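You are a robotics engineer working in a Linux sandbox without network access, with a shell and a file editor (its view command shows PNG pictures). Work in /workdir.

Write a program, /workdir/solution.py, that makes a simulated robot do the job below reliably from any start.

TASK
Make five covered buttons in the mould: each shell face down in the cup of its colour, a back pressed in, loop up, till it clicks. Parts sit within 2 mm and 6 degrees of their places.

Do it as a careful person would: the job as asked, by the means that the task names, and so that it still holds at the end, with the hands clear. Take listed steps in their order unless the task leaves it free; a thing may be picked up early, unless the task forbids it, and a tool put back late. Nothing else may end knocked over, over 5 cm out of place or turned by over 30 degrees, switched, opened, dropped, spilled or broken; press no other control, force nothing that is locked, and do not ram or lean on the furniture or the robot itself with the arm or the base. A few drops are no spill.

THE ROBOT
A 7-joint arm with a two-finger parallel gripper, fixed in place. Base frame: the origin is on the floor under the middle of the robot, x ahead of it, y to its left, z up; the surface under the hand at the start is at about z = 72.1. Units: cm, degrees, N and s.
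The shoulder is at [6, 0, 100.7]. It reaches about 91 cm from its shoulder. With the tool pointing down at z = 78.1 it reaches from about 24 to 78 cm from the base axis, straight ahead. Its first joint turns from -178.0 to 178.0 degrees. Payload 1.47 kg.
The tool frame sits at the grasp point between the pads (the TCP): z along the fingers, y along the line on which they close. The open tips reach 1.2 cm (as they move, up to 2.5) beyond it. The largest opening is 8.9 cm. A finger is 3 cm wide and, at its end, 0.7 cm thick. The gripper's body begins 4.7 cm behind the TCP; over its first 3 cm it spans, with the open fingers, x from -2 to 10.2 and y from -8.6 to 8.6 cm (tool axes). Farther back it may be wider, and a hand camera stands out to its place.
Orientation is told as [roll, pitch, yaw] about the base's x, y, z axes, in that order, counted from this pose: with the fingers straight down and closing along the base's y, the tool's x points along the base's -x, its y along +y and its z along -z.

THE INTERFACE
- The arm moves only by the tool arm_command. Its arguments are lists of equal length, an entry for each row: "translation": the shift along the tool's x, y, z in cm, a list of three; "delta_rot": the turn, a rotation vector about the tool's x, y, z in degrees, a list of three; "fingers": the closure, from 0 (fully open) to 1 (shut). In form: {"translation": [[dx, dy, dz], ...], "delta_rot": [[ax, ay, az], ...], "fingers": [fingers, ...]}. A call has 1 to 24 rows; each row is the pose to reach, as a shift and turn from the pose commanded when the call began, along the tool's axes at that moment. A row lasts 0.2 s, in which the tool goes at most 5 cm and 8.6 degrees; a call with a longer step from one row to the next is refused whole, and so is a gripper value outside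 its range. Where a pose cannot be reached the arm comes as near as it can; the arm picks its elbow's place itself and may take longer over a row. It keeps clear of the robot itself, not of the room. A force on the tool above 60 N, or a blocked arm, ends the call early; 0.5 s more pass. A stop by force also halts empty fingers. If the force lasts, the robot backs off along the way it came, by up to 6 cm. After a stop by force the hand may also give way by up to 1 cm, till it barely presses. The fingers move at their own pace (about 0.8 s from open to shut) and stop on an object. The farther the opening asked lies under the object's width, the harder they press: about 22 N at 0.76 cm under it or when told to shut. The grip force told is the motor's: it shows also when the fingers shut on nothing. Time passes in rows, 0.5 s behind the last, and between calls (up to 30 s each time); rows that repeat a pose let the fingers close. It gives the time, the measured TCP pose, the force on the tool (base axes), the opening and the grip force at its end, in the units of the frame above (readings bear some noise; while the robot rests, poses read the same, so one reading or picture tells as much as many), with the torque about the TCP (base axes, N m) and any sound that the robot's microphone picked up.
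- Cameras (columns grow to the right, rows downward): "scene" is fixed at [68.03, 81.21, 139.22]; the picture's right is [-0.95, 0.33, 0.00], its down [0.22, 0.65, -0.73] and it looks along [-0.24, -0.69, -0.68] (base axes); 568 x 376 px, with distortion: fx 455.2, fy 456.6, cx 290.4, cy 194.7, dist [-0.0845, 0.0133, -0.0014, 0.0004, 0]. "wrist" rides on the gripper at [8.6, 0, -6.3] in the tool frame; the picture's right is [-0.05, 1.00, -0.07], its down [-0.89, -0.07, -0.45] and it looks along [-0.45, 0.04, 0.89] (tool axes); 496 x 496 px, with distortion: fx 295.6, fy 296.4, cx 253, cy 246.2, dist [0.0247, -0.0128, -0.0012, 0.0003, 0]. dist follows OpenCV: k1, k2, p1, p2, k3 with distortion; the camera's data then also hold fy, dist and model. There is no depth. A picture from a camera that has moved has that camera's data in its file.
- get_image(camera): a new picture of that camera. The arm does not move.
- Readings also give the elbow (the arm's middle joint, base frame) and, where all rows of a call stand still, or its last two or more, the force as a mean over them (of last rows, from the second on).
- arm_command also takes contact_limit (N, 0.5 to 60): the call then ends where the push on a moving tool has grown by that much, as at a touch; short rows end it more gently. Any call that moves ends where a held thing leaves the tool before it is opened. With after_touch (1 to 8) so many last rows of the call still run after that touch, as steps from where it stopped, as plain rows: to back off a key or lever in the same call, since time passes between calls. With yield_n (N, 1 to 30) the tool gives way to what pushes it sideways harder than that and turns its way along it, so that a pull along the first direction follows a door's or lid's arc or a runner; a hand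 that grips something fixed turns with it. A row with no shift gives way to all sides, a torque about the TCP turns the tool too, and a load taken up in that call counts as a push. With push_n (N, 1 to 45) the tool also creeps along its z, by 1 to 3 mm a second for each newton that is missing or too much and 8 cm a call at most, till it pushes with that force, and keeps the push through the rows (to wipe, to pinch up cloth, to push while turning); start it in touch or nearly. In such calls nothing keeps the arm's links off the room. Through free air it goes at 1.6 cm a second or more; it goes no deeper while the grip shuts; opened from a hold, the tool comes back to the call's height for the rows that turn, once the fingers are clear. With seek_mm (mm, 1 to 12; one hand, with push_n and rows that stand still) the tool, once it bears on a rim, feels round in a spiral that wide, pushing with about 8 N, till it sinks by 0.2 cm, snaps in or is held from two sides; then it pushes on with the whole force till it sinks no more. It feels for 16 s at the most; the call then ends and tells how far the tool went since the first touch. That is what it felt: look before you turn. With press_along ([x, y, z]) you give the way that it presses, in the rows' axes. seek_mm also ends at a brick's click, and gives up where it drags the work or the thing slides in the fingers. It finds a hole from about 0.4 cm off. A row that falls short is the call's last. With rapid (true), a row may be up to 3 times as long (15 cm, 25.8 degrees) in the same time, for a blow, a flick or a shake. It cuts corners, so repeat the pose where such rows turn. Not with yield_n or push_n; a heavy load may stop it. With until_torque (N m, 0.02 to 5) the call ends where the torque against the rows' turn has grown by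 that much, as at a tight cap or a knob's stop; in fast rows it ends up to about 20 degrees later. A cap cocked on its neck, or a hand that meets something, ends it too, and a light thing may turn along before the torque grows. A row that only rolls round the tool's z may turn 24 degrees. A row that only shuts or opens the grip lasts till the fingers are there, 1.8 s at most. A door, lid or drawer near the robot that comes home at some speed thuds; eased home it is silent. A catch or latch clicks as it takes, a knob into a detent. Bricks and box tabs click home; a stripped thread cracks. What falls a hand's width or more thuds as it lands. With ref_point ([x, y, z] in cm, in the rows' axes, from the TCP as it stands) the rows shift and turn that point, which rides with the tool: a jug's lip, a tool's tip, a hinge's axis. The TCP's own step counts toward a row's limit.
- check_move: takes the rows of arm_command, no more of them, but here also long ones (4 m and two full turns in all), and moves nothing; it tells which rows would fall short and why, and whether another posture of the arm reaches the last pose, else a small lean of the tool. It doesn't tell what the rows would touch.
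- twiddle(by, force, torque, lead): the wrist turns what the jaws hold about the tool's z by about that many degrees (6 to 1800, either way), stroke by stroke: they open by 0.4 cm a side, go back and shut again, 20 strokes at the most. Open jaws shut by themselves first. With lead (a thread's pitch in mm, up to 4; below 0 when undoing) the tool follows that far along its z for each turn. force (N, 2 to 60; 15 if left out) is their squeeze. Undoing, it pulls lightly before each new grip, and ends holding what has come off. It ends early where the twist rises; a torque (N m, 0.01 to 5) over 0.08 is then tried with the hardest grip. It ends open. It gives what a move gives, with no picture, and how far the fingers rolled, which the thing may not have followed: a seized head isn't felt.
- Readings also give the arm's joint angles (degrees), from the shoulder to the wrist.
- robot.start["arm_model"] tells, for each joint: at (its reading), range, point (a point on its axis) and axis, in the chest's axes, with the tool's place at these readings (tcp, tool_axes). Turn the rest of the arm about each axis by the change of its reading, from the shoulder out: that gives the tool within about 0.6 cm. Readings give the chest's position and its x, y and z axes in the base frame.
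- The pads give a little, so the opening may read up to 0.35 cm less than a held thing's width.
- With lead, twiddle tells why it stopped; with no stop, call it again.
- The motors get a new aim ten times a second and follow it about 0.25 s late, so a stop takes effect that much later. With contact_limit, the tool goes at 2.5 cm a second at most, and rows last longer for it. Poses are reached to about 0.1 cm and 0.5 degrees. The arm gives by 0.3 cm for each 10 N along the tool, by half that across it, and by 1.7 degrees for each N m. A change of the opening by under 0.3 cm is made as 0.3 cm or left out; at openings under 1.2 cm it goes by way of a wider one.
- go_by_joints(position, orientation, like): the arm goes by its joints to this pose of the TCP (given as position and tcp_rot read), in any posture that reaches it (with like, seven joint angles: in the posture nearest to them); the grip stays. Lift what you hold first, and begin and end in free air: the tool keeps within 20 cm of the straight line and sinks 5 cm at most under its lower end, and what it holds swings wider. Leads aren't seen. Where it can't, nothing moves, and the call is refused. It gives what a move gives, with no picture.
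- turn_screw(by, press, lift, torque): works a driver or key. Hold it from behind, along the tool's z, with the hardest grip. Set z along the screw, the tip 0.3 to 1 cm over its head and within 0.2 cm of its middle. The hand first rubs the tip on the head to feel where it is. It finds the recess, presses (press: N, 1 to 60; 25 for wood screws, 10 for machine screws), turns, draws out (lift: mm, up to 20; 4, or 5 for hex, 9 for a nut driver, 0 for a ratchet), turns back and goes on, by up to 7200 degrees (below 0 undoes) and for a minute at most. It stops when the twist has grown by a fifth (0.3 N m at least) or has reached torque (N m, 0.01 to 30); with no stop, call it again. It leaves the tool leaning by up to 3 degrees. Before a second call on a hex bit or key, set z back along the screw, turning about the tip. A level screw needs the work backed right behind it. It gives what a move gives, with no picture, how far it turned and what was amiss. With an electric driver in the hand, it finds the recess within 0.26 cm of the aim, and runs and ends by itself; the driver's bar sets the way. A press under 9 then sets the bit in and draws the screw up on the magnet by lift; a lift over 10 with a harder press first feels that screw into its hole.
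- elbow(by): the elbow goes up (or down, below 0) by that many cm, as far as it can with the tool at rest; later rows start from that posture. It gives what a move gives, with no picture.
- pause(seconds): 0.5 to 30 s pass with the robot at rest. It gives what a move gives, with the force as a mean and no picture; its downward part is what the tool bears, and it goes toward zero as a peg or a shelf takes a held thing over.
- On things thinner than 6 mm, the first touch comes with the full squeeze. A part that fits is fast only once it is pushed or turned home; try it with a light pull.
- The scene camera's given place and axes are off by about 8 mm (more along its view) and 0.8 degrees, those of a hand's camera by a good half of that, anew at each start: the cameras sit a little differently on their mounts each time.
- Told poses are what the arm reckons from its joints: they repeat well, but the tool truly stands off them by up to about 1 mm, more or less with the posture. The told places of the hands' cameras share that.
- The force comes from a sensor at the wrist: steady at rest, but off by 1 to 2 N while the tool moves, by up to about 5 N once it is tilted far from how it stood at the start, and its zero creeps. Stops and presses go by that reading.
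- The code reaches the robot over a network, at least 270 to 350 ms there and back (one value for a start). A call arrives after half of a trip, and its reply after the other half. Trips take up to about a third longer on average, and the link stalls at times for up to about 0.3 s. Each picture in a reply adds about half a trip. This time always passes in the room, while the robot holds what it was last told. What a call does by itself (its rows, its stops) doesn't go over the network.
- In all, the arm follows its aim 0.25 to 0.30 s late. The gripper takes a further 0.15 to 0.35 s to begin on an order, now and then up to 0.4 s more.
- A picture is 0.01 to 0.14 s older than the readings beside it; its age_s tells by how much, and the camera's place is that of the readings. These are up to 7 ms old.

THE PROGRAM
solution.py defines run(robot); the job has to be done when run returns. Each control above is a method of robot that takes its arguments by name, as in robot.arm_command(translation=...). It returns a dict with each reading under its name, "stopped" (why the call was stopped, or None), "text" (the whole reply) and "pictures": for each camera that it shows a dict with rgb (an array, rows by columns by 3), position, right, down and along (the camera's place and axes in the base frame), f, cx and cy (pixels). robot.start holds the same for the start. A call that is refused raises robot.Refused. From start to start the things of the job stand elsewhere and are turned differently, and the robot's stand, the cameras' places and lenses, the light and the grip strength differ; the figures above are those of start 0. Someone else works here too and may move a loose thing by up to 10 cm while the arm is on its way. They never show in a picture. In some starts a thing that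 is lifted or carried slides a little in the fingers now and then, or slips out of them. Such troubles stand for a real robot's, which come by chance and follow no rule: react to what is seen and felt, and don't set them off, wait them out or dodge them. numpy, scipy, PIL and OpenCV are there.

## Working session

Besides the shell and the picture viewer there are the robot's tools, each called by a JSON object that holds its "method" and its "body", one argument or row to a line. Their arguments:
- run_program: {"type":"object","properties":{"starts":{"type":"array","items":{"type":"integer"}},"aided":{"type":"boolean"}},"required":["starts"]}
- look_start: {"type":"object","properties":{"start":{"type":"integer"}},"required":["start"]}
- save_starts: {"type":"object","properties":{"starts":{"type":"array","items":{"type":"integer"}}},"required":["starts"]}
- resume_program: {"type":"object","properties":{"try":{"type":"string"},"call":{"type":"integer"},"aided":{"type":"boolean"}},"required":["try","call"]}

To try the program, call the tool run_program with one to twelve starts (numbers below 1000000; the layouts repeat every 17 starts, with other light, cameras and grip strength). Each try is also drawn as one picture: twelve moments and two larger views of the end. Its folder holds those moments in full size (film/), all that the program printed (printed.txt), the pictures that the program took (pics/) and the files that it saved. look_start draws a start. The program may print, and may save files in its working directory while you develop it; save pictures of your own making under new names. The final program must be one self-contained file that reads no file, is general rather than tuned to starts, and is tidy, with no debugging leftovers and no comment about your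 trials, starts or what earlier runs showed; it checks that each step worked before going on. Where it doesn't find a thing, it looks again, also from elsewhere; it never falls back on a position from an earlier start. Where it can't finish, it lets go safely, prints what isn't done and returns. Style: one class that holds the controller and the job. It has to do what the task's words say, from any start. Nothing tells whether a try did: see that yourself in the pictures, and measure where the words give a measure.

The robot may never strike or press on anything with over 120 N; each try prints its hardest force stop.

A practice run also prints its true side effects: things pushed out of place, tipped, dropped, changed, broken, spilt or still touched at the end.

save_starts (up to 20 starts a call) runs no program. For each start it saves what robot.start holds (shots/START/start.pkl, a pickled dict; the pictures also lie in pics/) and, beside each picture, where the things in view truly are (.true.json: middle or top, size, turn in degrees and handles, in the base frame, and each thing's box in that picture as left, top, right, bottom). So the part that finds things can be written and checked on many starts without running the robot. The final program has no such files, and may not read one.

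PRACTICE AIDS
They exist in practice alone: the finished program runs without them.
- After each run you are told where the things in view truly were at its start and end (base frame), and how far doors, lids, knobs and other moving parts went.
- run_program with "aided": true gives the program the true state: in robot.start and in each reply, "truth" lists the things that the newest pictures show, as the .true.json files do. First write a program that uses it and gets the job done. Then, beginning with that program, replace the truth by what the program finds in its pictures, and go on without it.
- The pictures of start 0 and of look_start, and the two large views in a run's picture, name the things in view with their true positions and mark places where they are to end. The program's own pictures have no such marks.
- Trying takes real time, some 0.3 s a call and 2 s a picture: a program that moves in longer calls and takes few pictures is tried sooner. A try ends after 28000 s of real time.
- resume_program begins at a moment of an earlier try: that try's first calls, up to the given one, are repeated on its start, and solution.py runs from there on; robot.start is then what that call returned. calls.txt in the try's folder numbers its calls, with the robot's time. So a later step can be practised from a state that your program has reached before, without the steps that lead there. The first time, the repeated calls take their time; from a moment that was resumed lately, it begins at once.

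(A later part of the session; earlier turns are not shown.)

View /workdir/mine/e0.png

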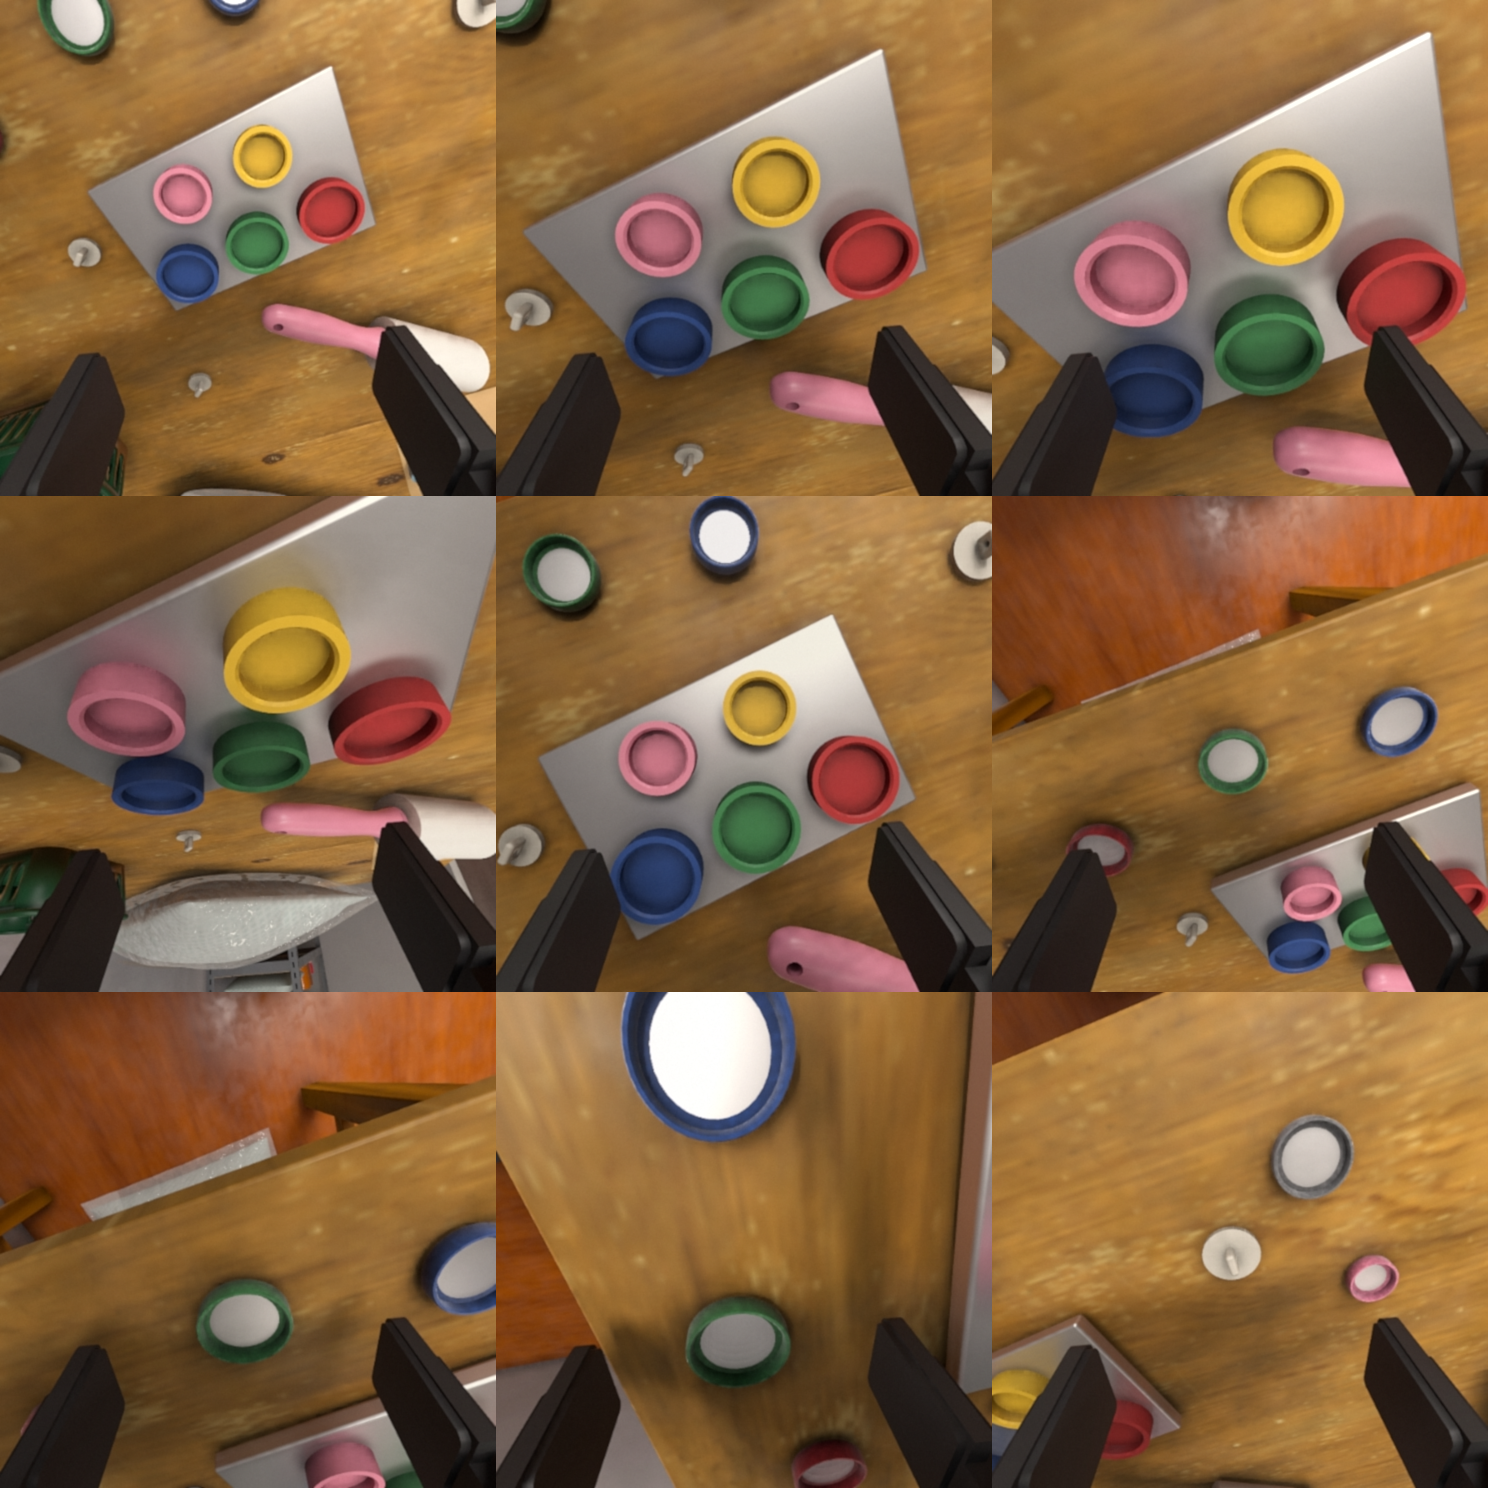

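View /workdir/mine/e1.png

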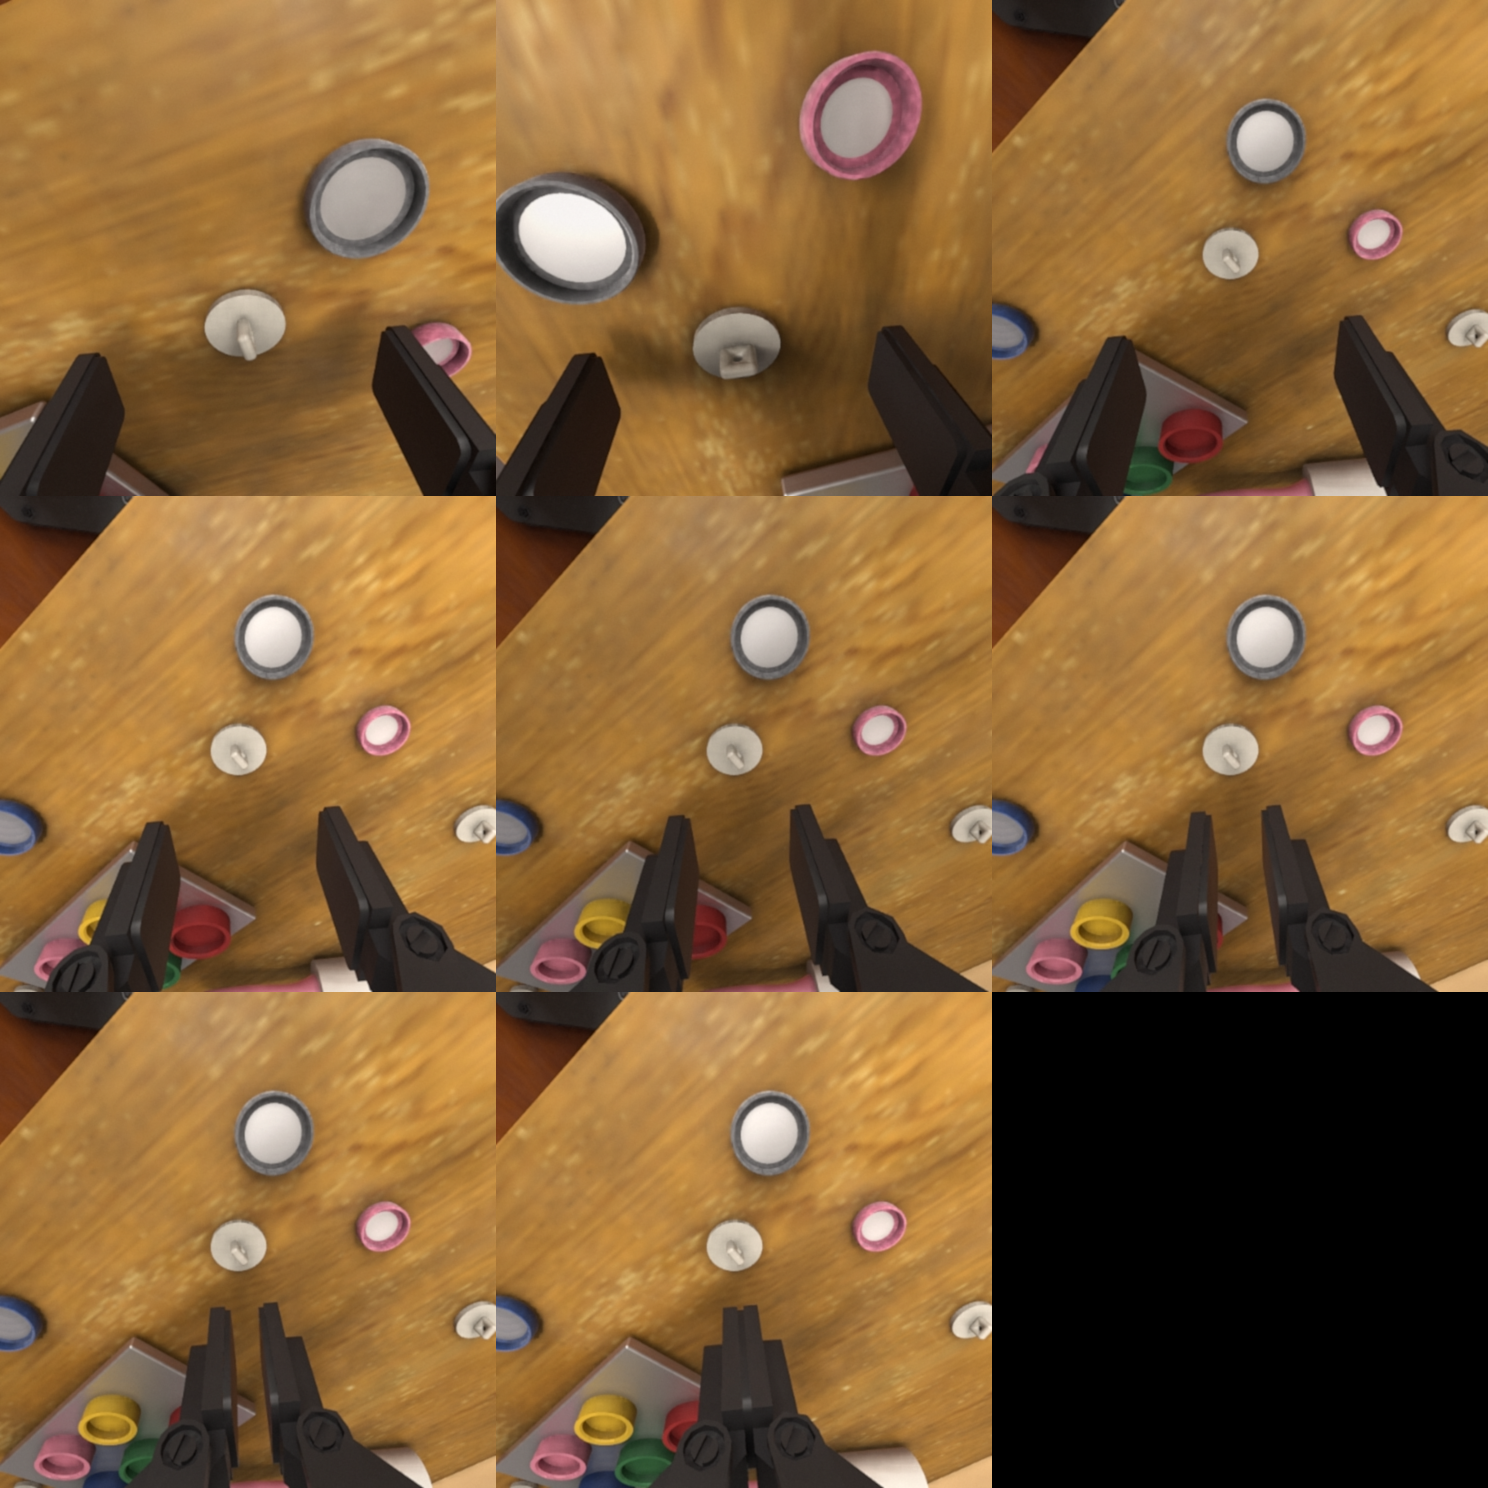

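View /workdir/runs/002_start0/film.png

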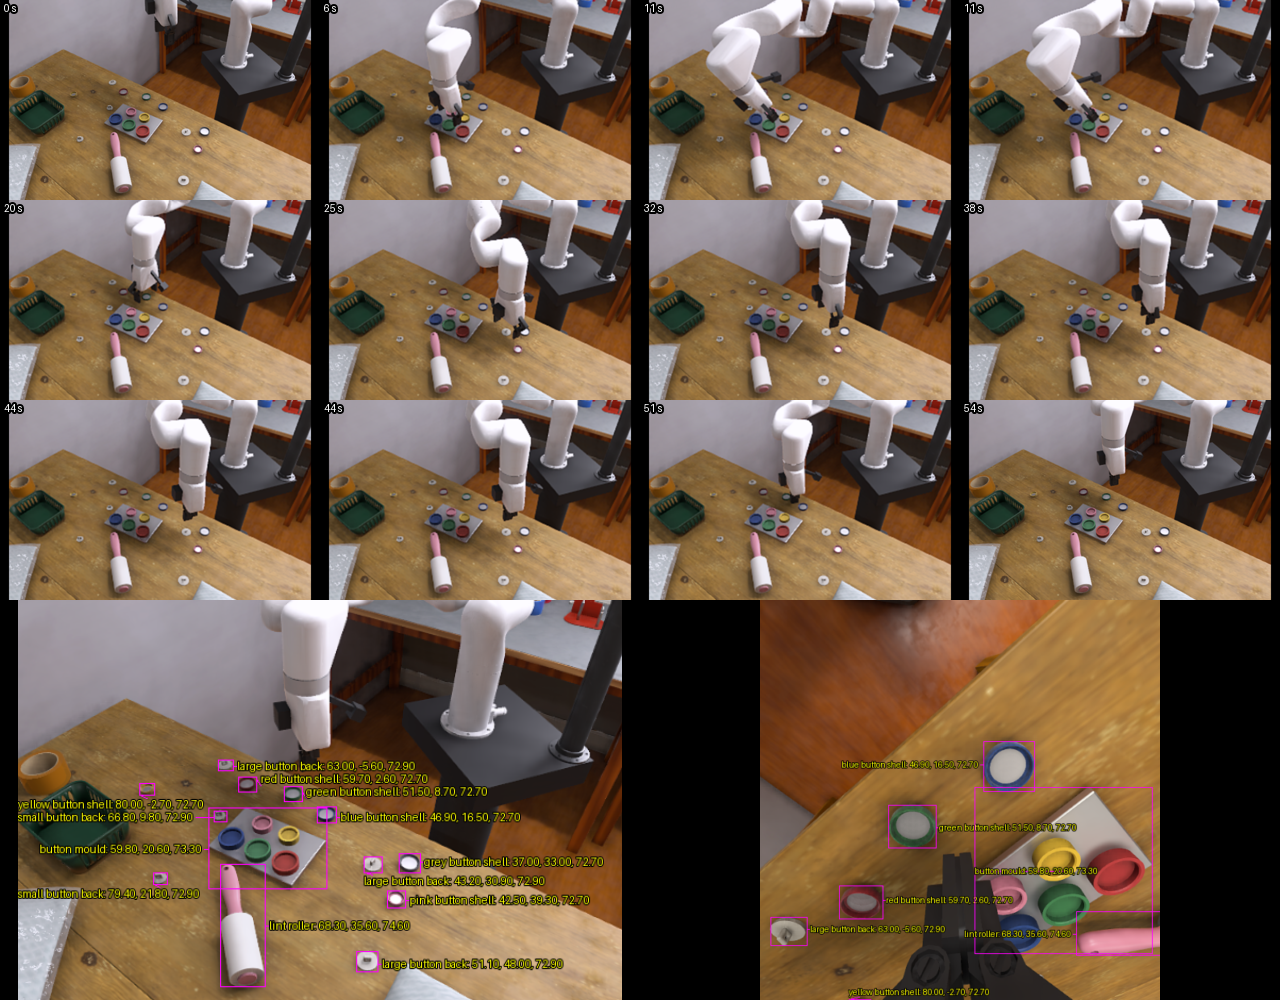

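```bash
cd /workdir && python3 -c "
import pickle,cv2,numpy as np
L=pickle.load(open('runs/002_start0/log.pkl','rb'))
I=[r['pictures']['wrist']['rgb'][:,:,::-1] for _,_,r in L]
def crop(i,x,y,s): return cv2.resize(cv2.getRectSubPix(I[i].copy(),(2*s,2*s),(x,y)),(500,500),interpolation=cv2.INTER_CUBIC)
C=[crop(2,286,205,75),crop(3,286,152,75),crop(2,410,292,75),crop(7,242,350,62),crop(10,365,115,75),crop(10,75,238,80),crop(9,245,325,50),crop(10,240,343,50),crop(3,188,343,20)]
cv2.imwrite('mine/z.png',np.vstack([np.hstack(C[r*3:r*3+3]) for r in range(3)]))
p=L[0][2]['pictures']['wrist']; print({k:v for k,v in p.items() if k!='rgb'})
from scipy.spatial.transform import Rotation as Rot
for _,a,r in L:
    p=r['pictures']['wrist']
    R=Rot.from_euler('xyz',a['tcp_rot'],degrees=True).as_matrix()@np.diag([-1,1,-1.])
    C=np.array([p['right'],p['down'],p['along']]).T
    print((R.T@(p['position']-a['position'])).round(3), Rot.from_matrix(R.T@C).as_rotvec(degrees=True).round(2),p['age_s'])
"
```

```text
{'position': array([52.69, 17.65, 94.35]), 'right': array([-0.2957,  0.9528,  0.0695]), 'down': array([0.8644, 0.2359, 0.444 ]), 'along': array([ 0.4066,  0.1913, -0.8934]), 'f': 295.6, 'cx': 253.0, 'cy': 246.2, 'fy': 296.4, 'dist': array([ 0.0247, -0.0128, -0.0012,  0.0003,  0.    ]), 'model': 'radial', 'age_s': 0.035}
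[ 8.61e+00 -1.00e-03 -6.26e+00] [-23.74 -18.48  91.6 ] 0.035
[ 8.585  0.037 -6.285] [-23.71 -18.4   91.65] 0.044
[ 8.599e+00 -1.000e-03 -6.225e+00] [-23.67 -18.4   91.66] 0.052
[ 8.606e+00  4.000e-03 -6.239e+00] [-23.7  -18.41  91.78] 0.05
[ 8.562 -0.013 -6.265] [-23.58 -18.46  91.74] 0.05
[ 8.544  0.03  -6.246] [-23.59 -18.3   91.72] 0.028
[ 8.577e+00 -4.000e-03 -6.261e+00] [-23.65 -18.38  91.7 ] 0.033
[ 8.557  0.014 -6.261] [-23.54 -18.43  91.67] 0.036
[ 8.601 -0.04  -6.197] [-23.67 -18.44  91.76] 0.05
[ 8.588e+00 -7.000e-03 -6.277e+00] [-23.73 -18.35  91.71] 0.045
[ 8.578 -0.018 -6.232] [-23.59 -18.38  91.65] 0.028
[ 8.579  0.036 -6.257] [-23.6  -18.34  91.67] 0.034
[ 8.579  0.036 -6.257] [-23.6  -18.33  91.68] 0.042
[ 8.579  0.026 -6.257] [-23.6  -18.33  91.68] 0.047
[ 8.579  0.036 -6.257] [-23.6  -18.33  91.68] 0.045
[ 8.579  0.026 -6.257] [-23.6  -18.33  91.67] 0.033
[ 8.579  0.036 -6.257] [-23.6  -18.33  91.68] 0.055
```

View /workdir/mine/z.png

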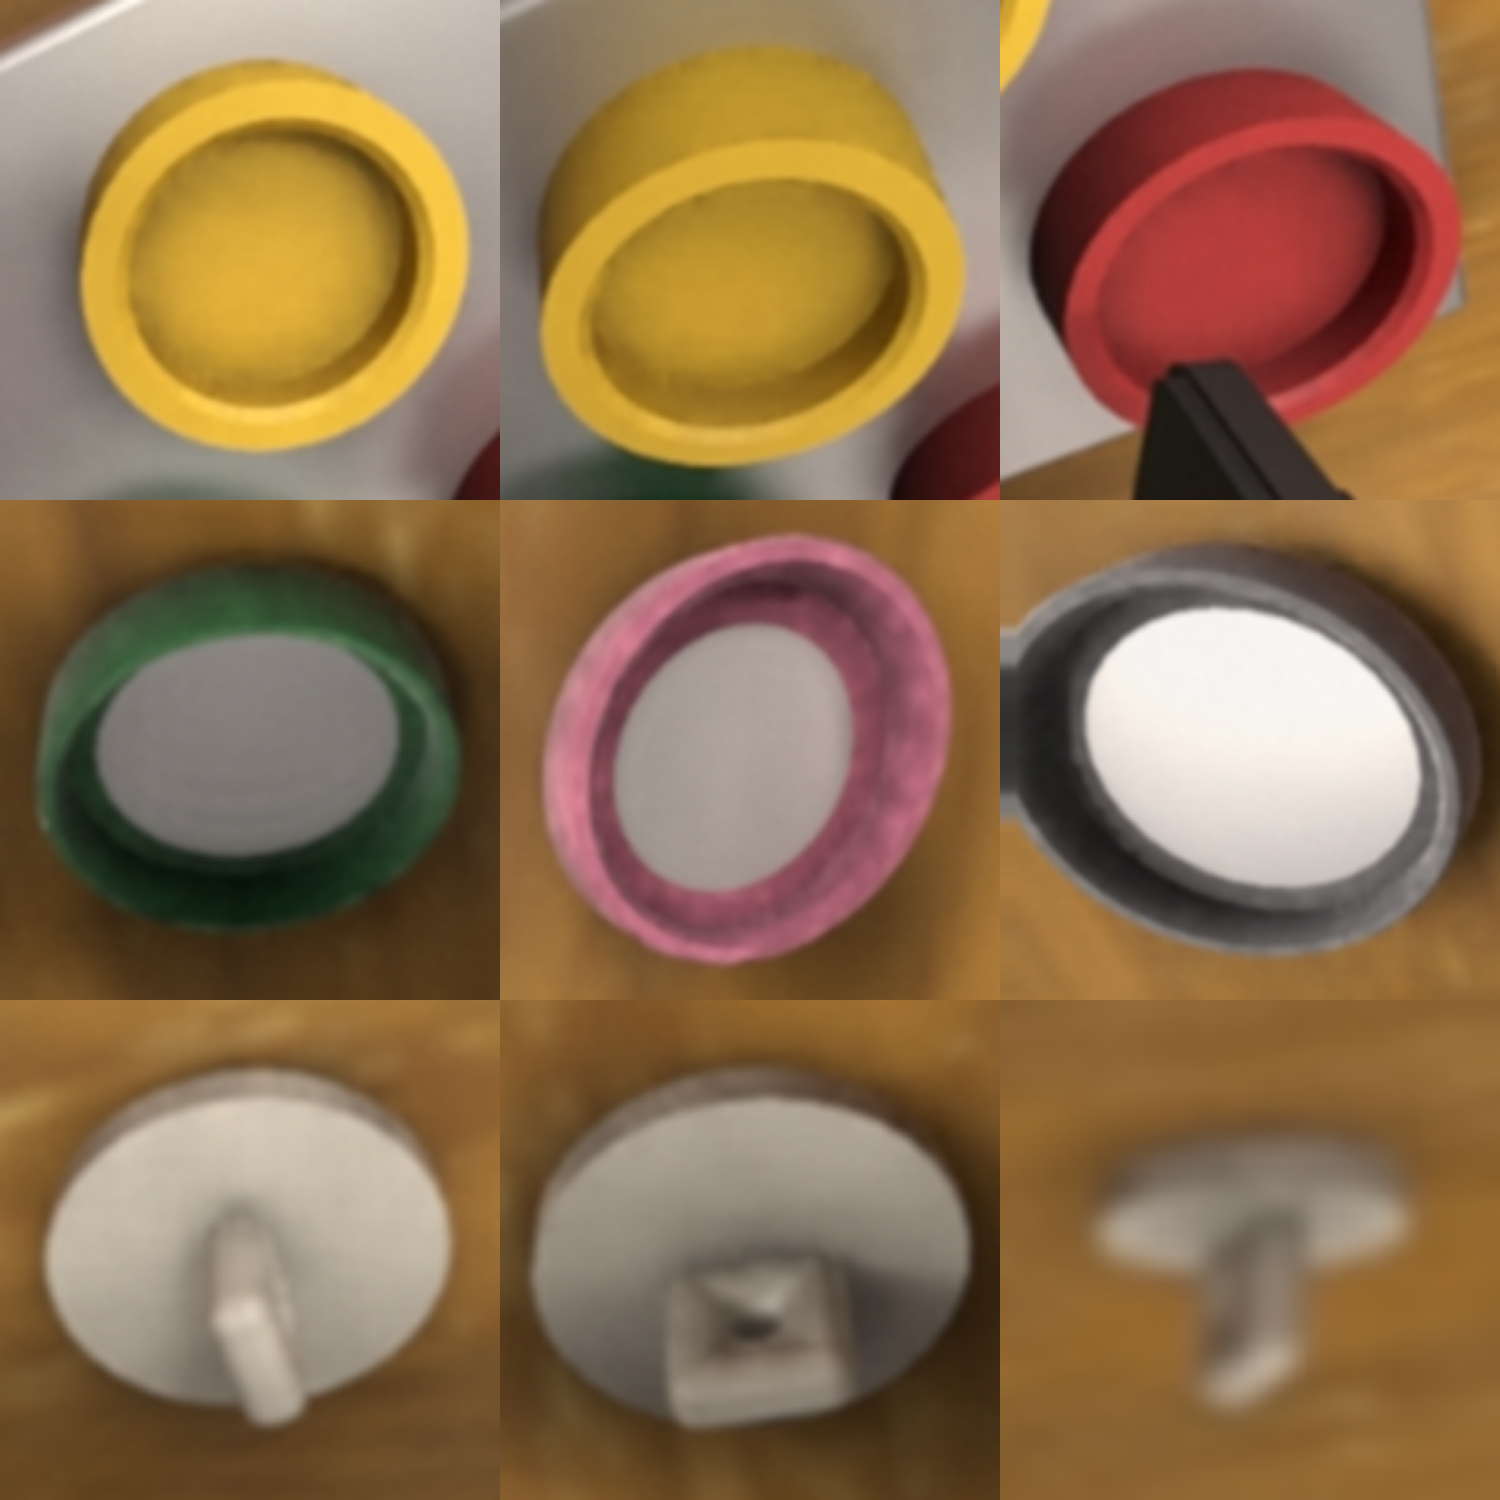

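{"method": "save_starts", "body": {
  "starts": [17,18,19,20,21,22,23,24,25,26,27,28,29,30,31,32,33,34,35,36]
}}

```text
shots/17: start.pkl, pics/000_scene.true.json, pics/000_wrist.true.json
shots/18: start.pkl, pics/000_scene.true.json, pics/000_wrist.true.json
shots/19: start.pkl, pics/000_scene.true.json, pics/000_wrist.true.json
shots/20: start.pkl, pics/000_scene.true.json, pics/000_wrist.true.json
shots/21: start.pkl, pics/000_scene.true.json, pics/000_wrist.true.json
shots/22: start.pkl, pics/000_scene.true.json, pics/000_wrist.true.json
shots/23: start.pkl, pics/000_scene.true.json, pics/000_wrist.true.json
shots/24: start.pkl, pics/000_scene.true.json, pics/000_wrist.true.json
shots/25: start.pkl, pics/000_scene.true.json, pics/000_wrist.true.json
shots/26: start.pkl, pics/000_scene.true.json, pics/000_wrist.true.json
shots/27: start.pkl, pics/000_scene.true.json, pics/000_wrist.true.json
shots/28: start.pkl, pics/000_scene.true.json, pics/000_wrist.true.json
shots/29: start.pkl, pics/000_scene.true.json, pics/000_wrist.true.json
shots/30: start.pkl, pics/000_scene.true.json, pics/000_wrist.true.json
shots/31: start.pkl, pics/000_scene.true.json, pics/000_wrist.true.json
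shots/32: start.pkl, pics/000_scene.true.json, pics/000_wrist.true.json
shots/33: start.pkl, pics/000_scene.true.json, pics/000_wrist.true.json
shots/34: start.pkl, pics/000_scene.true.json, pics/000_wrist.true.json
shots/35: start.pkl, pics/000_scene.true.json, pics/000_wrist.true.json
shots/36: start.pkl, pics/000_scene.true.json, pics/000_wrist.true.json
```

{"method": "save_starts", "body": {
  "starts": [37,38,39,40,41,42,43,44,45,46,47,48,49,50,51,52,53,54,55,56]
}}

```text
shots/37: start.pkl, pics/000_scene.true.json, pics/000_wrist.true.json
shots/38: start.pkl, pics/000_scene.true.json, pics/000_wrist.true.json
shots/39: start.pkl, pics/000_scene.true.json, pics/000_wrist.true.json
shots/40: start.pkl, pics/000_scene.true.json, pics/000_wrist.true.json
shots/41: start.pkl, pics/000_scene.true.json, pics/000_wrist.true.json
shots/42: start.pkl, pics/000_scene.true.json, pics/000_wrist.true.json
shots/43: start.pkl, pics/000_scene.true.json, pics/000_wrist.true.json
shots/44: start.pkl, pics/000_scene.true.json, pics/000_wrist.true.json
shots/45: start.pkl, pics/000_scene.true.json, pics/000_wrist.true.json
shots/46: start.pkl, pics/000_scene.true.json, pics/000_wrist.true.json
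shots/47: start.pkl, pics/000_scene.true.json, pics/000_wrist.true.json
shots/48: start.pkl, pics/000_scene.true.json, pics/000_wrist.true.json
shots/49: start.pkl, pics/000_scene.true.json, pics/000_wrist.true.json
shots/50: start.pkl, pics/000_scene.true.json, pics/000_wrist.true.json
shots/51: start.pkl, pics/000_scene.true.json, pics/000_wrist.true.json
shots/52: start.pkl, pics/000_scene.true.json, pics/000_wrist.true.json
shots/53: start.pkl, pics/000_scene.true.json, pics/000_wrist.true.json
shots/54: start.pkl, pics/000_scene.true.json, pics/000_wrist.true.json
shots/55: start.pkl, pics/000_scene.true.json, pics/000_wrist.true.json
shots/56: start.pkl, pics/000_scene.true.json, pics/000_wrist.true.json
```

```bash
cd /workdir && cat > mine/common.py <<'EOF'
import pickle,cv2,numpy as np,json,os
def truth(i):
    t={}
    for c in ('scene','wrist'):
        for x in json.load(open(f'/workdir/shots/{i}/pics/000_{c}.true.json'))['things']:
            t[(x['name'],tuple(x['centre']))]=x
    return list(t.values())
def start(i): return pickle.load(open(f'/workdir/shots/{i}/start.pkl','rb'))
def starts(): return sorted(int(s) for s in os.listdir('/workdir/shots'))
def sheet(I,n,fn):
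    I=list(I)
    while len(I)%n: I.append(I[0]*0)
    cv2.imwrite(fn,np.vstack([np.hstack(I[r:r+n]) for r in range(0,len(I),n)]))
EOF
cd mine; python3 -c "
from common import *
for l in (0,2,3,14):
  for i in (l,l+17,l+34):
    d=start(i)
    print('---',i,d['position'],d['joint angles'],d['pictures']['scene']['position'],d['chest position'],d['arm_model']['point'][0])
    for x in truth(i): print('   ',x['name'],x['centre'],x['size'],x['yaw'],x['tilt'], 'r=%.0f'%np.hypot(x['centre'][0]-6,x['centre'][1]))
print([ (i,x['name'],x['tilt']) for i in starts() for x in truth(i) if x['tilt']!=0])
print(set(x['name'] for i in starts() for x in truth(i)))
"
```

```text
--- 0 [44.73, 11.82, 100.85] [96.4, -39.4, -62.5, 122.2, -34.8, 80.7, -133.1] [ 68.03  81.21 139.22] [-0.01, -0.02, 100.72] [6.0, 0.0, 0.0]
    red button shell [59.7, 2.6, 72.7] [3.7, 3.7, 1.1] -14.0 0 r=54
    green button shell [51.5, 8.7, 72.7] [3.7, 3.7, 1.1] -134.0 0 r=46
    blue button shell [46.9, 16.5, 72.7] [3.7, 3.7, 1.1] 132.0 0 r=44
    yellow button shell [80.0, -2.7, 72.7] [2.9, 2.9, 1.1] -27.0 0 r=74
    pink button shell [42.5, 39.3, 72.7] [2.9, 2.9, 1.1] 126.0 0 r=54
    large button back [51.1, 48.0, 72.9] [3.2, 3.2, 1.6] -22.0 0 r=66
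    large button back [43.2, 30.9, 72.9] [3.2, 3.2, 1.6] 33.0 0 r=48
    large button back [63.0, -5.6, 72.9] [3.2, 3.2, 1.6] 10.0 0 r=57
    small button back [66.8, 9.8, 72.9] [2.3, 2.3, 1.6] 168.0 0 r=62
    small button back [79.4, 21.8, 72.9] [2.3, 2.3, 1.6] 168.0 0 r=77
    button mould [59.8, 20.6, 73.3] [18.2, 11.8, 2.5] -48.0 0 r=58
    grey button shell [37.0, 33.0, 72.7] [3.7, 3.7, 1.1] 117.0 0 r=45
    lint roller [68.3, 35.6, 74.6] [20.9, 4.9, 4.9] 87.0 0 r=72
--- 17 [46.84, 25.78, 97.47] [23.1, 2.1, 9.2, 113.3, -0.2, 64.4, -147.5] [116.98  -5.35 138.8 ] [0.01, -0.01, 100.71] [6.0, 0.0, 0.0]
    red button shell [59.7, 2.6, 72.7] [3.7, 3.7, 1.1] -14.0 0 r=54
    green button shell [51.5, 8.7, 72.7] [3.7, 3.7, 1.1] -134.0 0 r=46
    blue button shell [46.9, 16.5, 72.7] [3.7, 3.7, 1.1] 132.0 0 r=44
    yellow button shell [80.0, -2.7, 72.7] [2.9, 2.9, 1.1] -27.0 0 r=74
    pink button shell [42.5, 39.3, 72.7] [2.9, 2.9, 1.1] 126.0 0 r=54
    large button back [51.1, 48.0, 72.9] [3.2, 3.2, 1.6] -22.0 0 r=66
    large button back [43.2, 30.9, 72.9] [3.2, 3.2, 1.6] 33.0 0 r=48
    large button back [63.0, -5.6, 72.9] [3.2, 3.2, 1.6] 10.0 0 r=57
    small button back [66.8, 9.8, 72.9] [2.3, 2.3, 1.6] 168.0 0 r=62
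    small button back [79.4, 21.8, 72.9] [2.3, 2.3, 1.6] 168.0 0 r=77
    grey button shell [37.0, 33.0, 72.7] [3.7, 3.7, 1.1] 117.0 0 r=45
    button mould [59.8, 20.6, 73.3] [18.2, 11.8, 2.5] -48.0 0 r=58
    lint roller [68.3, 35.6, 74.6] [20.9, 4.9, 4.9] 87.0 0 r=72
--- 34 [35.0, 39.57, 99.9] [52.7, 2.9, 1.1, 108.2, -0.1, 69.0, -126.3] [108.56   8.52 151.58] [0.0, -0.0, 100.7] [6.0, 0.0, 0.0]
    red button shell [59.7, 2.6, 72.7] [3.7, 3.7, 1.1] -14.0 0 r=54
    green button shell [51.5, 8.7, 72.7] [3.7, 3.7, 1.1] -134.0 0 r=46
    blue button shell [46.9, 16.5, 72.7] [3.7, 3.7, 1.1] 132.0 0 r=44
    yellow button shell [80.0, -2.7, 72.7] [2.9, 2.9, 1.1] -27.0 0 r=74
    pink button shell [42.5, 39.3, 72.7] [2.9, 2.9, 1.1] 126.0 0 r=54
    large button back [51.1, 48.0, 72.9] [3.2, 3.2, 1.6] -22.0 0 r=66
    large button back [43.2, 30.9, 72.9] [3.2, 3.2, 1.6] 33.0 0 r=48
    large button back [63.0, -5.6, 72.9] [3.2, 3.2, 1.6] 10.0 0 r=57
    small button back [66.8, 9.8, 72.9] [2.3, 2.3, 1.6] 168.0 0 r=62
    small button back [79.4, 21.8, 72.9] [2.3, 2.3, 1.6] 168.0 0 r=77
    grey button shell [37.0, 33.0, 72.7] [3.7, 3.7, 1.1] 117.0 0 r=45
    button mould [59.8, 20.6, 73.3] [18.2, 11.8, 2.5] -48.0 0 r=58
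    lint roller [68.3, 35.6, 74.6] [20.9, 4.9, 4.9] 87.0 0 r=72
--- 2 [34.65, 15.61, 103.38] [58.2, -33.3, -23.1, 133.6, -12.8, 77.7, -138.5] [126.5   70.24 159.85] [-0.02, -0.0, 100.7] [6.0, 0.0, 0.0]
    red button shell [30.4, 62.1, 72.9] [3.6, 3.6, 1.0] -172.0 0 r=67
    green button shell [33.3, 39.5, 72.9] [3.6, 3.6, 1.0] -120.0 0 r=48
    blue button shell [42.9, 34.0, 72.9] [3.6, 3.6, 1.0] 101.0 0 r=50
    yellow button shell [10.8, 54.7, 72.9] [2.8, 2.8, 1.0] -172.0 0 r=55
    pink button shell [24.8, 63.5, 72.9] [2.8, 2.8, 1.0] 115.0 0 r=66
    large button back [63.3, 31.9, 73.2] [3.1, 3.1, 1.6] 66.0 0 r=66
    large button back [65.7, 50.9, 73.2] [3.1, 3.1, 1.6] 147.0 0 r=78
    large button back [36.1, 76.1, 73.2] [3.1, 3.1, 1.6] -72.0 0 r=82
    small button back [59.8, 46.5, 73.2] [2.3, 2.3, 1.6] -62.0 0 r=71
    small button back [26.6, 43.2, 73.2] [2.3, 2.3, 1.6] -64.0 0 r=48
    button mould [44.1, 47.5, 73.6] [17.6, 11.4, 2.4] -27.0 0 r=61
--- 19 [43.84, 30.53, 101.09] [34.2, 1.7, 4.8, 107.7, -0.1, 70.6, -141.0] [ 49.31 100.6  147.01] [0.0, -0.0, 100.7] [6.0, 0.0, 0.0]
    red button shell [30.4, 62.1, 72.9] [3.6, 3.6, 1.0] -172.0 0 r=67
    green button shell [33.3, 39.5, 72.9] [3.6, 3.6, 1.0] -120.0 0 r=48
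    blue button shell [42.9, 34.0, 72.9] [3.6, 3.6, 1.0] 101.0 0 r=50
    yellow button shell [10.8, 54.7, 72.9] [2.8, 2.8, 1.0] -172.0 0 r=55
    pink button shell [24.8, 63.5, 72.9] [2.8, 2.8, 1.0] 115.0 0 r=66
    large button back [63.3, 31.9, 73.2] [3.1, 3.1, 1.6] 66.0 0 r=66
    large button back [65.7, 50.9, 73.2] [3.1, 3.1, 1.6] 147.0 0 r=78
    large button back [36.1, 76.1, 73.2] [3.1, 3.1, 1.6] -72.0 0 r=82
    small button back [59.8, 46.5, 73.2] [2.3, 2.3, 1.6] -62.0 0 r=71
    small button back [26.6, 43.2, 73.2] [2.3, 2.3, 1.6] -64.0 0 r=48
    button mould [44.1, 47.5, 73.6] [17.6, 11.4, 2.4] -27.0 0 r=61
    grey button shell [21.3, 51.6, 72.9] [3.6, 3.6, 1.0] 90.0 0 r=54
--- 36 [25.49, 36.13, 104.45] [62.3, -13.4, -0.5, 118.2, -0.1, 75.1, -118.2] [-15.29  85.61 136.59] [-0.02, 0.02, 100.68] [6.0, 0.0, 0.0]
    red button shell [30.4, 62.1, 72.9] [3.6, 3.6, 1.0] -172.0 0 r=67
    green button shell [33.3, 39.5, 72.9] [3.6, 3.6, 1.0] -120.0 0 r=48
    blue button shell [42.9, 34.0, 72.9] [3.6, 3.6, 1.0] 101.0 0 r=50
    yellow button shell [10.8, 54.7, 72.9] [2.8, 2.8, 1.0] -172.0 0 r=55
    pink button shell [24.8, 63.5, 72.9] [2.8, 2.8, 1.0] 115.0 0 r=66
    large button back [63.3, 31.9, 73.2] [3.1, 3.1, 1.6] 66.0 0 r=66
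    large button back [65.7, 50.9, 73.2] [3.1, 3.1, 1.6] 147.0 0 r=78
    large button back [36.1, 76.1, 73.2] [3.1, 3.1, 1.6] -72.0 0 r=82
    small button back [59.8, 46.5, 73.2] [2.3, 2.3, 1.6] -62.0 0 r=71
    small button back [26.6, 43.2, 73.2] [2.3, 2.3, 1.6] -64.0 0 r=48
    grey button shell [21.3, 51.6, 72.9] [3.6, 3.6, 1.0] 90.0 0 r=54
    button mould [44.1, 47.5, 73.6] [17.6, 11.4, 2.4] -27.0 0 r=61
--- 3 [31.48, 40.06, 104.93] [56.9, -0.9, 0.7, 104.3, 0.1, 76.6, -122.3] [112.82  49.46 141.33] [-0.01, 0.0, 100.69] [6.0, 0.0, 0.0]
    red button shell [24.7, 44.9, 72.6] [3.6, 3.6, 1.0] 37.0 0 r=49
    green button shell [58.7, 36.6, 72.6] [3.6, 3.6, 1.0] -178.0 0 r=64
    blue button shell [77.5, 27.9, 72.6] [3.6, 3.6, 1.0] 177.0 0 r=77
    yellow button shell [46.8, 67.5, 72.6] [2.8, 2.8, 1.0] -34.0 0 r=79
    pink button shell [34.3, 33.3, 72.6] [2.8, 2.8, 1.0] 105.0 0 r=44
    large button back [72.5, 25.6, 72.8] [3.1, 3.1, 1.6] 135.0 0 r=71
    large button back [58.1, 27.4, 72.8] [3.1, 3.1, 1.6] 31.0 0 r=59
    large button back [61.1, 43.1, 72.8] [3.1, 3.1, 1.6] -59.0 0 r=70
    small button back [41.4, 30.9, 72.8] [2.3, 2.3, 1.6] 157.0 0 r=47
    small button back [31.8, 54.1, 72.8] [2.3, 2.3, 1.6] -12.0 0 r=60
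    lint roller [45.0, 59.8, 82.4] [20.7, 4.9, 4.9] 157.0 90 r=71
    button mould [46.5, 45.3, 73.2] [17.6, 11.4, 2.4] -3.0 0 r=61
    grey button shell [21.2, 50.8, 72.6] [3.6, 3.6, 1.0] 133.0 0 r=53
--- 20 [46.02, 5.07, 104.25] [90.1, -42.9, -60.4, 117.2, -36.3, 87.9, -140.6] [ 21.89  84.06 155.31] [0.02, -0.0, 100.71] [6.0, 0.0, 0.0]
    red button shell [24.7, 44.9, 72.6] [3.6, 3.6, 1.0] 37.0 0 r=49
    green button shell [58.7, 36.6, 72.6] [3.6, 3.6, 1.0] -178.0 0 r=64
    blue button shell [77.5, 27.9, 72.6] [3.6, 3.6, 1.0] 177.0 0 r=77
    yellow button shell [46.8, 67.5, 72.6] [2.8, 2.8, 1.0] -34.0 0 r=79
    pink button shell [34.3, 33.3, 72.6] [2.8, 2.8, 1.0] 105.0 0 r=44
    large button back [72.5, 25.6, 72.8] [3.1, 3.1, 1.6] 135.0 0 r=71
    large button back [58.1, 27.4, 72.8] [3.1, 3.1, 1.6] 31.0 0 r=59
    large button back [61.1, 43.1, 72.8] [3.1, 3.1, 1.6] -59.0 0 r=70
    small button back [41.4, 30.9, 72.8] [2.3, 2.3, 1.6] 157.0 0 r=47
    small button back [31.8, 54.1, 72.8] [2.3, 2.3, 1.6] -12.0 0 r=60
--- 37 [15.38, 40.7, 106.36] [77.0, -11.9, 0.0, 113.7, 0.0, 78.2, -103.0] [104.96  39.18 152.06] [-0.0, -0.02, 100.69] [6.0, 0.0, 0.0]
    red button shell [24.7, 44.9, 72.6] [3.6, 3.6, 1.0] 37.0 0 r=49
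    green button shell [58.7, 36.6, 72.6] [3.6, 3.6, 1.0] -178.0 0 r=64
    blue button shell [77.5, 27.9, 72.6] [3.6, 3.6, 1.0] 177.0 0 r=77
    yellow button shell [46.8, 67.5, 72.6] [2.8, 2.8, 1.0] -34.0 0 r=79
    pink button shell [34.3, 33.3, 72.6] [2.8, 2.8, 1.0] 105.0 0 r=44
    large button back [72.5, 25.6, 72.8] [3.1, 3.1, 1.6] 135.0 0 r=71
    large button back [58.1, 27.4, 72.8] [3.1, 3.1, 1.6] 31.0 0 r=59
    large button back [61.1, 43.1, 72.8] [3.1, 3.1, 1.6] -59.0 0 r=70
    small button back [41.4, 30.9, 72.8] [2.3, 2.3, 1.6] 157.0 0 r=47
    small button back [31.8, 54.1, 72.8] [2.3, 2.3, 1.6] -12.0 0 r=60
    grey button shell [21.2, 50.8, 72.6] [3.6, 3.6, 1.0] 133.0 0 r=53
    lint roller [45.0, 59.8, 82.4] [20.7, 4.9, 4.9] 157.0 90 r=71
--- 14 [40.58, 5.77, 105.69] [82.3, -47.8, -49.0, 123.8, -34.1, 91.7, -136.6] [-19.98  76.1  131.52] [-0.03, -0.01, 100.71] [6.0, 0.0, 0.0]
    red button shell [50.0, 65.2, 73.0] [3.7, 3.7, 1.1] -119.0 0 r=79
    green button shell [30.8, 52.6, 73.0] [3.7, 3.7, 1.1] 109.0 0 r=58
    blue button shell [20.5, 54.9, 73.0] [3.7, 3.7, 1.1] -142.0 0 r=57
    yellow button shell [32.1, 67.7, 73.0] [2.8, 2.8, 1.1] -46.0 0 r=73
    pink button shell [43.4, 17.9, 73.0] [2.8, 2.8, 1.1] 80.0 0 r=41
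    large button back [56.4, 40.0, 73.2] [3.2, 3.2, 1.6] -139.0 0 r=64
    large button back [49.9, 25.3, 73.2] [3.2, 3.2, 1.6] -116.0 0 r=51
    large button back [34.1, 29.4, 73.2] [3.2, 3.2, 1.6] -98.0 0 r=41
    small button back [27.5, 43.3, 73.2] [2.3, 2.3, 1.6] 50.0 0 r=48
    small button back [59.1, 8.6, 73.2] [2.3, 2.3, 1.6] 71.0 0 r=54
--- 31 [23.66, 41.17, 102.16] [64.4, -5.8, 2.3, 114.3, 0.2, 71.5, -113.4] [ 57.97  97.46 141.19] [-0.02, -0.0, 100.71] [6.0, 0.0, 0.0]
    red button shell [50.0, 65.2, 73.0] [3.7, 3.7, 1.1] -119.0 0 r=79
    green button shell [30.8, 52.6, 73.0] [3.7, 3.7, 1.1] 109.0 0 r=58
    blue button shell [20.5, 54.9, 73.0] [3.7, 3.7, 1.1] -142.0 0 r=57
    yellow button shell [32.1, 67.7, 73.0] [2.8, 2.8, 1.1] -46.0 0 r=73
    pink button shell [43.4, 17.9, 73.0] [2.8, 2.8, 1.1] 80.0 0 r=41
    large button back [56.4, 40.0, 73.2] [3.2, 3.2, 1.6] -139.0 0 r=64
    large button back [49.9, 25.3, 73.2] [3.2, 3.2, 1.6] -116.0 0 r=51
    large button back [34.1, 29.4, 73.2] [3.2, 3.2, 1.6] -98.0 0 r=41
    small button back [27.5, 43.3, 73.2] [2.3, 2.3, 1.6] 50.0 0 r=48
    small button back [59.1, 8.6, 73.2] [2.3, 2.3, 1.6] 71.0 0 r=54
    grey button shell [20.0, 47.5, 73.0] [3.7, 3.7, 1.1] 95.0 0 r=50
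    button mould [41.6, 38.2, 73.7] [18.2, 11.8, 2.5] -28.0 0 r=52
    lint roller [46.4, 54.8, 83.3] [21.8, 5.2, 5.2] 178.0 90 r=68
--- 48 [44.06, 13.99, 100.37] [94.8, -34.0, -61.2, 123.3, -30.1, 76.8, -134.1] [ 85.52  88.16 134.21] [-0.01, 0.02, 100.72] [6.0, 0.0, 0.0]
    red button shell [50.0, 65.2, 73.0] [3.7, 3.7, 1.1] -119.0 0 r=79
    green button shell [30.8, 52.6, 73.0] [3.7, 3.7, 1.1] 109.0 0 r=58
    blue button shell [20.5, 54.9, 73.0] [3.7, 3.7, 1.1] -142.0 0 r=57
    yellow button shell [32.1, 67.7, 73.0] [2.8, 2.8, 1.1] -46.0 0 r=73
    pink button shell [43.4, 17.9, 73.0] [2.8, 2.8, 1.1] 80.0 0 r=41
    large button back [56.4, 40.0, 73.2] [3.2, 3.2, 1.6] -139.0 0 r=64
    large button back [49.9, 25.3, 73.2] [3.2, 3.2, 1.6] -116.0 0 r=51
    large button back [34.1, 29.4, 73.2] [3.2, 3.2, 1.6] -98.0 0 r=41
    small button back [27.5, 43.3, 73.2] [2.3, 2.3, 1.6] 50.0 0 r=48
    small button back [59.1, 8.6, 73.2] [2.3, 2.3, 1.6] 71.0 0 r=54
    button mould [41.6, 38.2, 73.7] [18.2, 11.8, 2.5] -28.0 0 r=52
    small green basket [72.9, 26.5, 75.6] [20.3, 16.0, 6.4] 169.0 0 r=72Traceback (most recent call last):
  File "<string>", line 8, in <module>
    print([ (i,x['name'],x['tilt']) for i in starts() for x in truth(i) if x['tilt']!=0])
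                                                                           ~^^^^^^^^
KeyError: 'tilt'
```

```bash
cd /workdir/mine; python3 -c "
from common import *
print([ (i,x) for i in starts() for x in truth(i) if 'tilt' not in x][:10])
print(set(x['name'] for i in starts() for x in truth(i)))
LAY={}
for i in starts():
    for x in truth(i):
        if 'centre' in x: LAY.setdefault(i%17,{})[(x['name'],tuple(x['centre']))]=x
LAY={k:list(v.values()) for k,v in LAY.items()}
pickle.dump(LAY,open('layouts.pkl','wb'))
I=[]
for l in range(17):
    im=np.full((440,440,3),255,np.uint8)
    P=lambda p:(int(400-p[1]*4),int(420-p[0]*4))
    cv2.circle(im,P((6,0)),int(71*4),(200,200,200),1)
    for x in LAY[l]:
        c=x['centre'];n=x['name']
        if 'shell' in n: cv2.circle(im,P(c),int(x['size'][0]*2),dict(red=(0,0,255),green=(0,160,0),blue=(255,0,0),yellow=(0,200,230),pink=(200,120,255),grey=(120,120,120))[n.split()[0]],-1)
        elif 'back' in n: cv2.circle(im,P(c),int(x['size'][0]*2),(0,0,0),1)
        else:
            s=x['size'];a=np.radians(x['yaw']);
            if x.get('tilt')==90: cv2.circle(im,P(c),int(s[1]*2),(255,0,255),2)
            else:
                u=np.array([np.cos(a),np.sin(a)])*s[0]/2;v=np.array([-np.sin(a),np.cos(a)])*s[1]/2
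                cv2.polylines(im,[np.array([P(c[:2]+i*u+j*v) for i,j in((1,1),(1,-1),(-1,-1),(-1,1))])],True,(0,0,0),1)
    cv2.putText(im,str(l),(5,25),0,0.9,(0,0,0),2); cv2.rectangle(im,(0,0),(439,439),(0,0,0))
    I.append(im)
    print(l,len(LAY[l]),[ (x['name'],x['centre'],x['size']) for x in LAY[l] if 'button' not in x['name']])
sheet(I,5,'lay.png')
"
```

```text
[(56, {'name': 'bare quilted pillow', 'centre': [32.2, 82.2, 77.9], 'corners': [[4.8, 90.9, 77.0], [36.7, 53.7, 77.1], [59.7, 73.4, 77.7], [27.8, 110.7, 77.8]], 'top_z': 85.1, 'box': [291, 123, 503, 350]})]
{'lint roller', 'grey button shell', 'pink button shell', 'red button shell', 'blue button shell', 'large button back', 'small button back', 'yellow button shell', 'small green basket', 'button mould', 'bare quilted pillow', 'green button shell'}
0 13 [('lint roller', [68.3, 35.6, 74.6], [20.9, 4.9, 4.9])]
1 14 [('small green basket', [82.6, 5.1, 74.8], [17.5, 13.9, 5.5]), ('lint roller', [56.4, 51.2, 82.7], [21.4, 5.1, 5.1])]
2 12 []
3 16 [('lint roller', [45.0, 59.8, 82.4], [20.7, 4.9, 4.9]), ('lint roller', [44.9, 59.8, 82.4], [20.7, 4.9, 4.9])]
4 19 [('lint roller', [56.6, 49.1, 73.8], [23.2, 5.5, 5.5]), ('lint roller', [56.7, 49.1, 73.8], [23.2, 5.5, 5.5])]Traceback (most recent call last):
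  File "<string>", line 21, in <module>
    s=x['size'];a=np.radians(x['yaw']);
      ~^^^^^^^^
KeyError: 'size'
```

View /workdir/mine/lay.png

```text
The path /workdir/mine/lay.png does not exist. Please provide a valid path.
```

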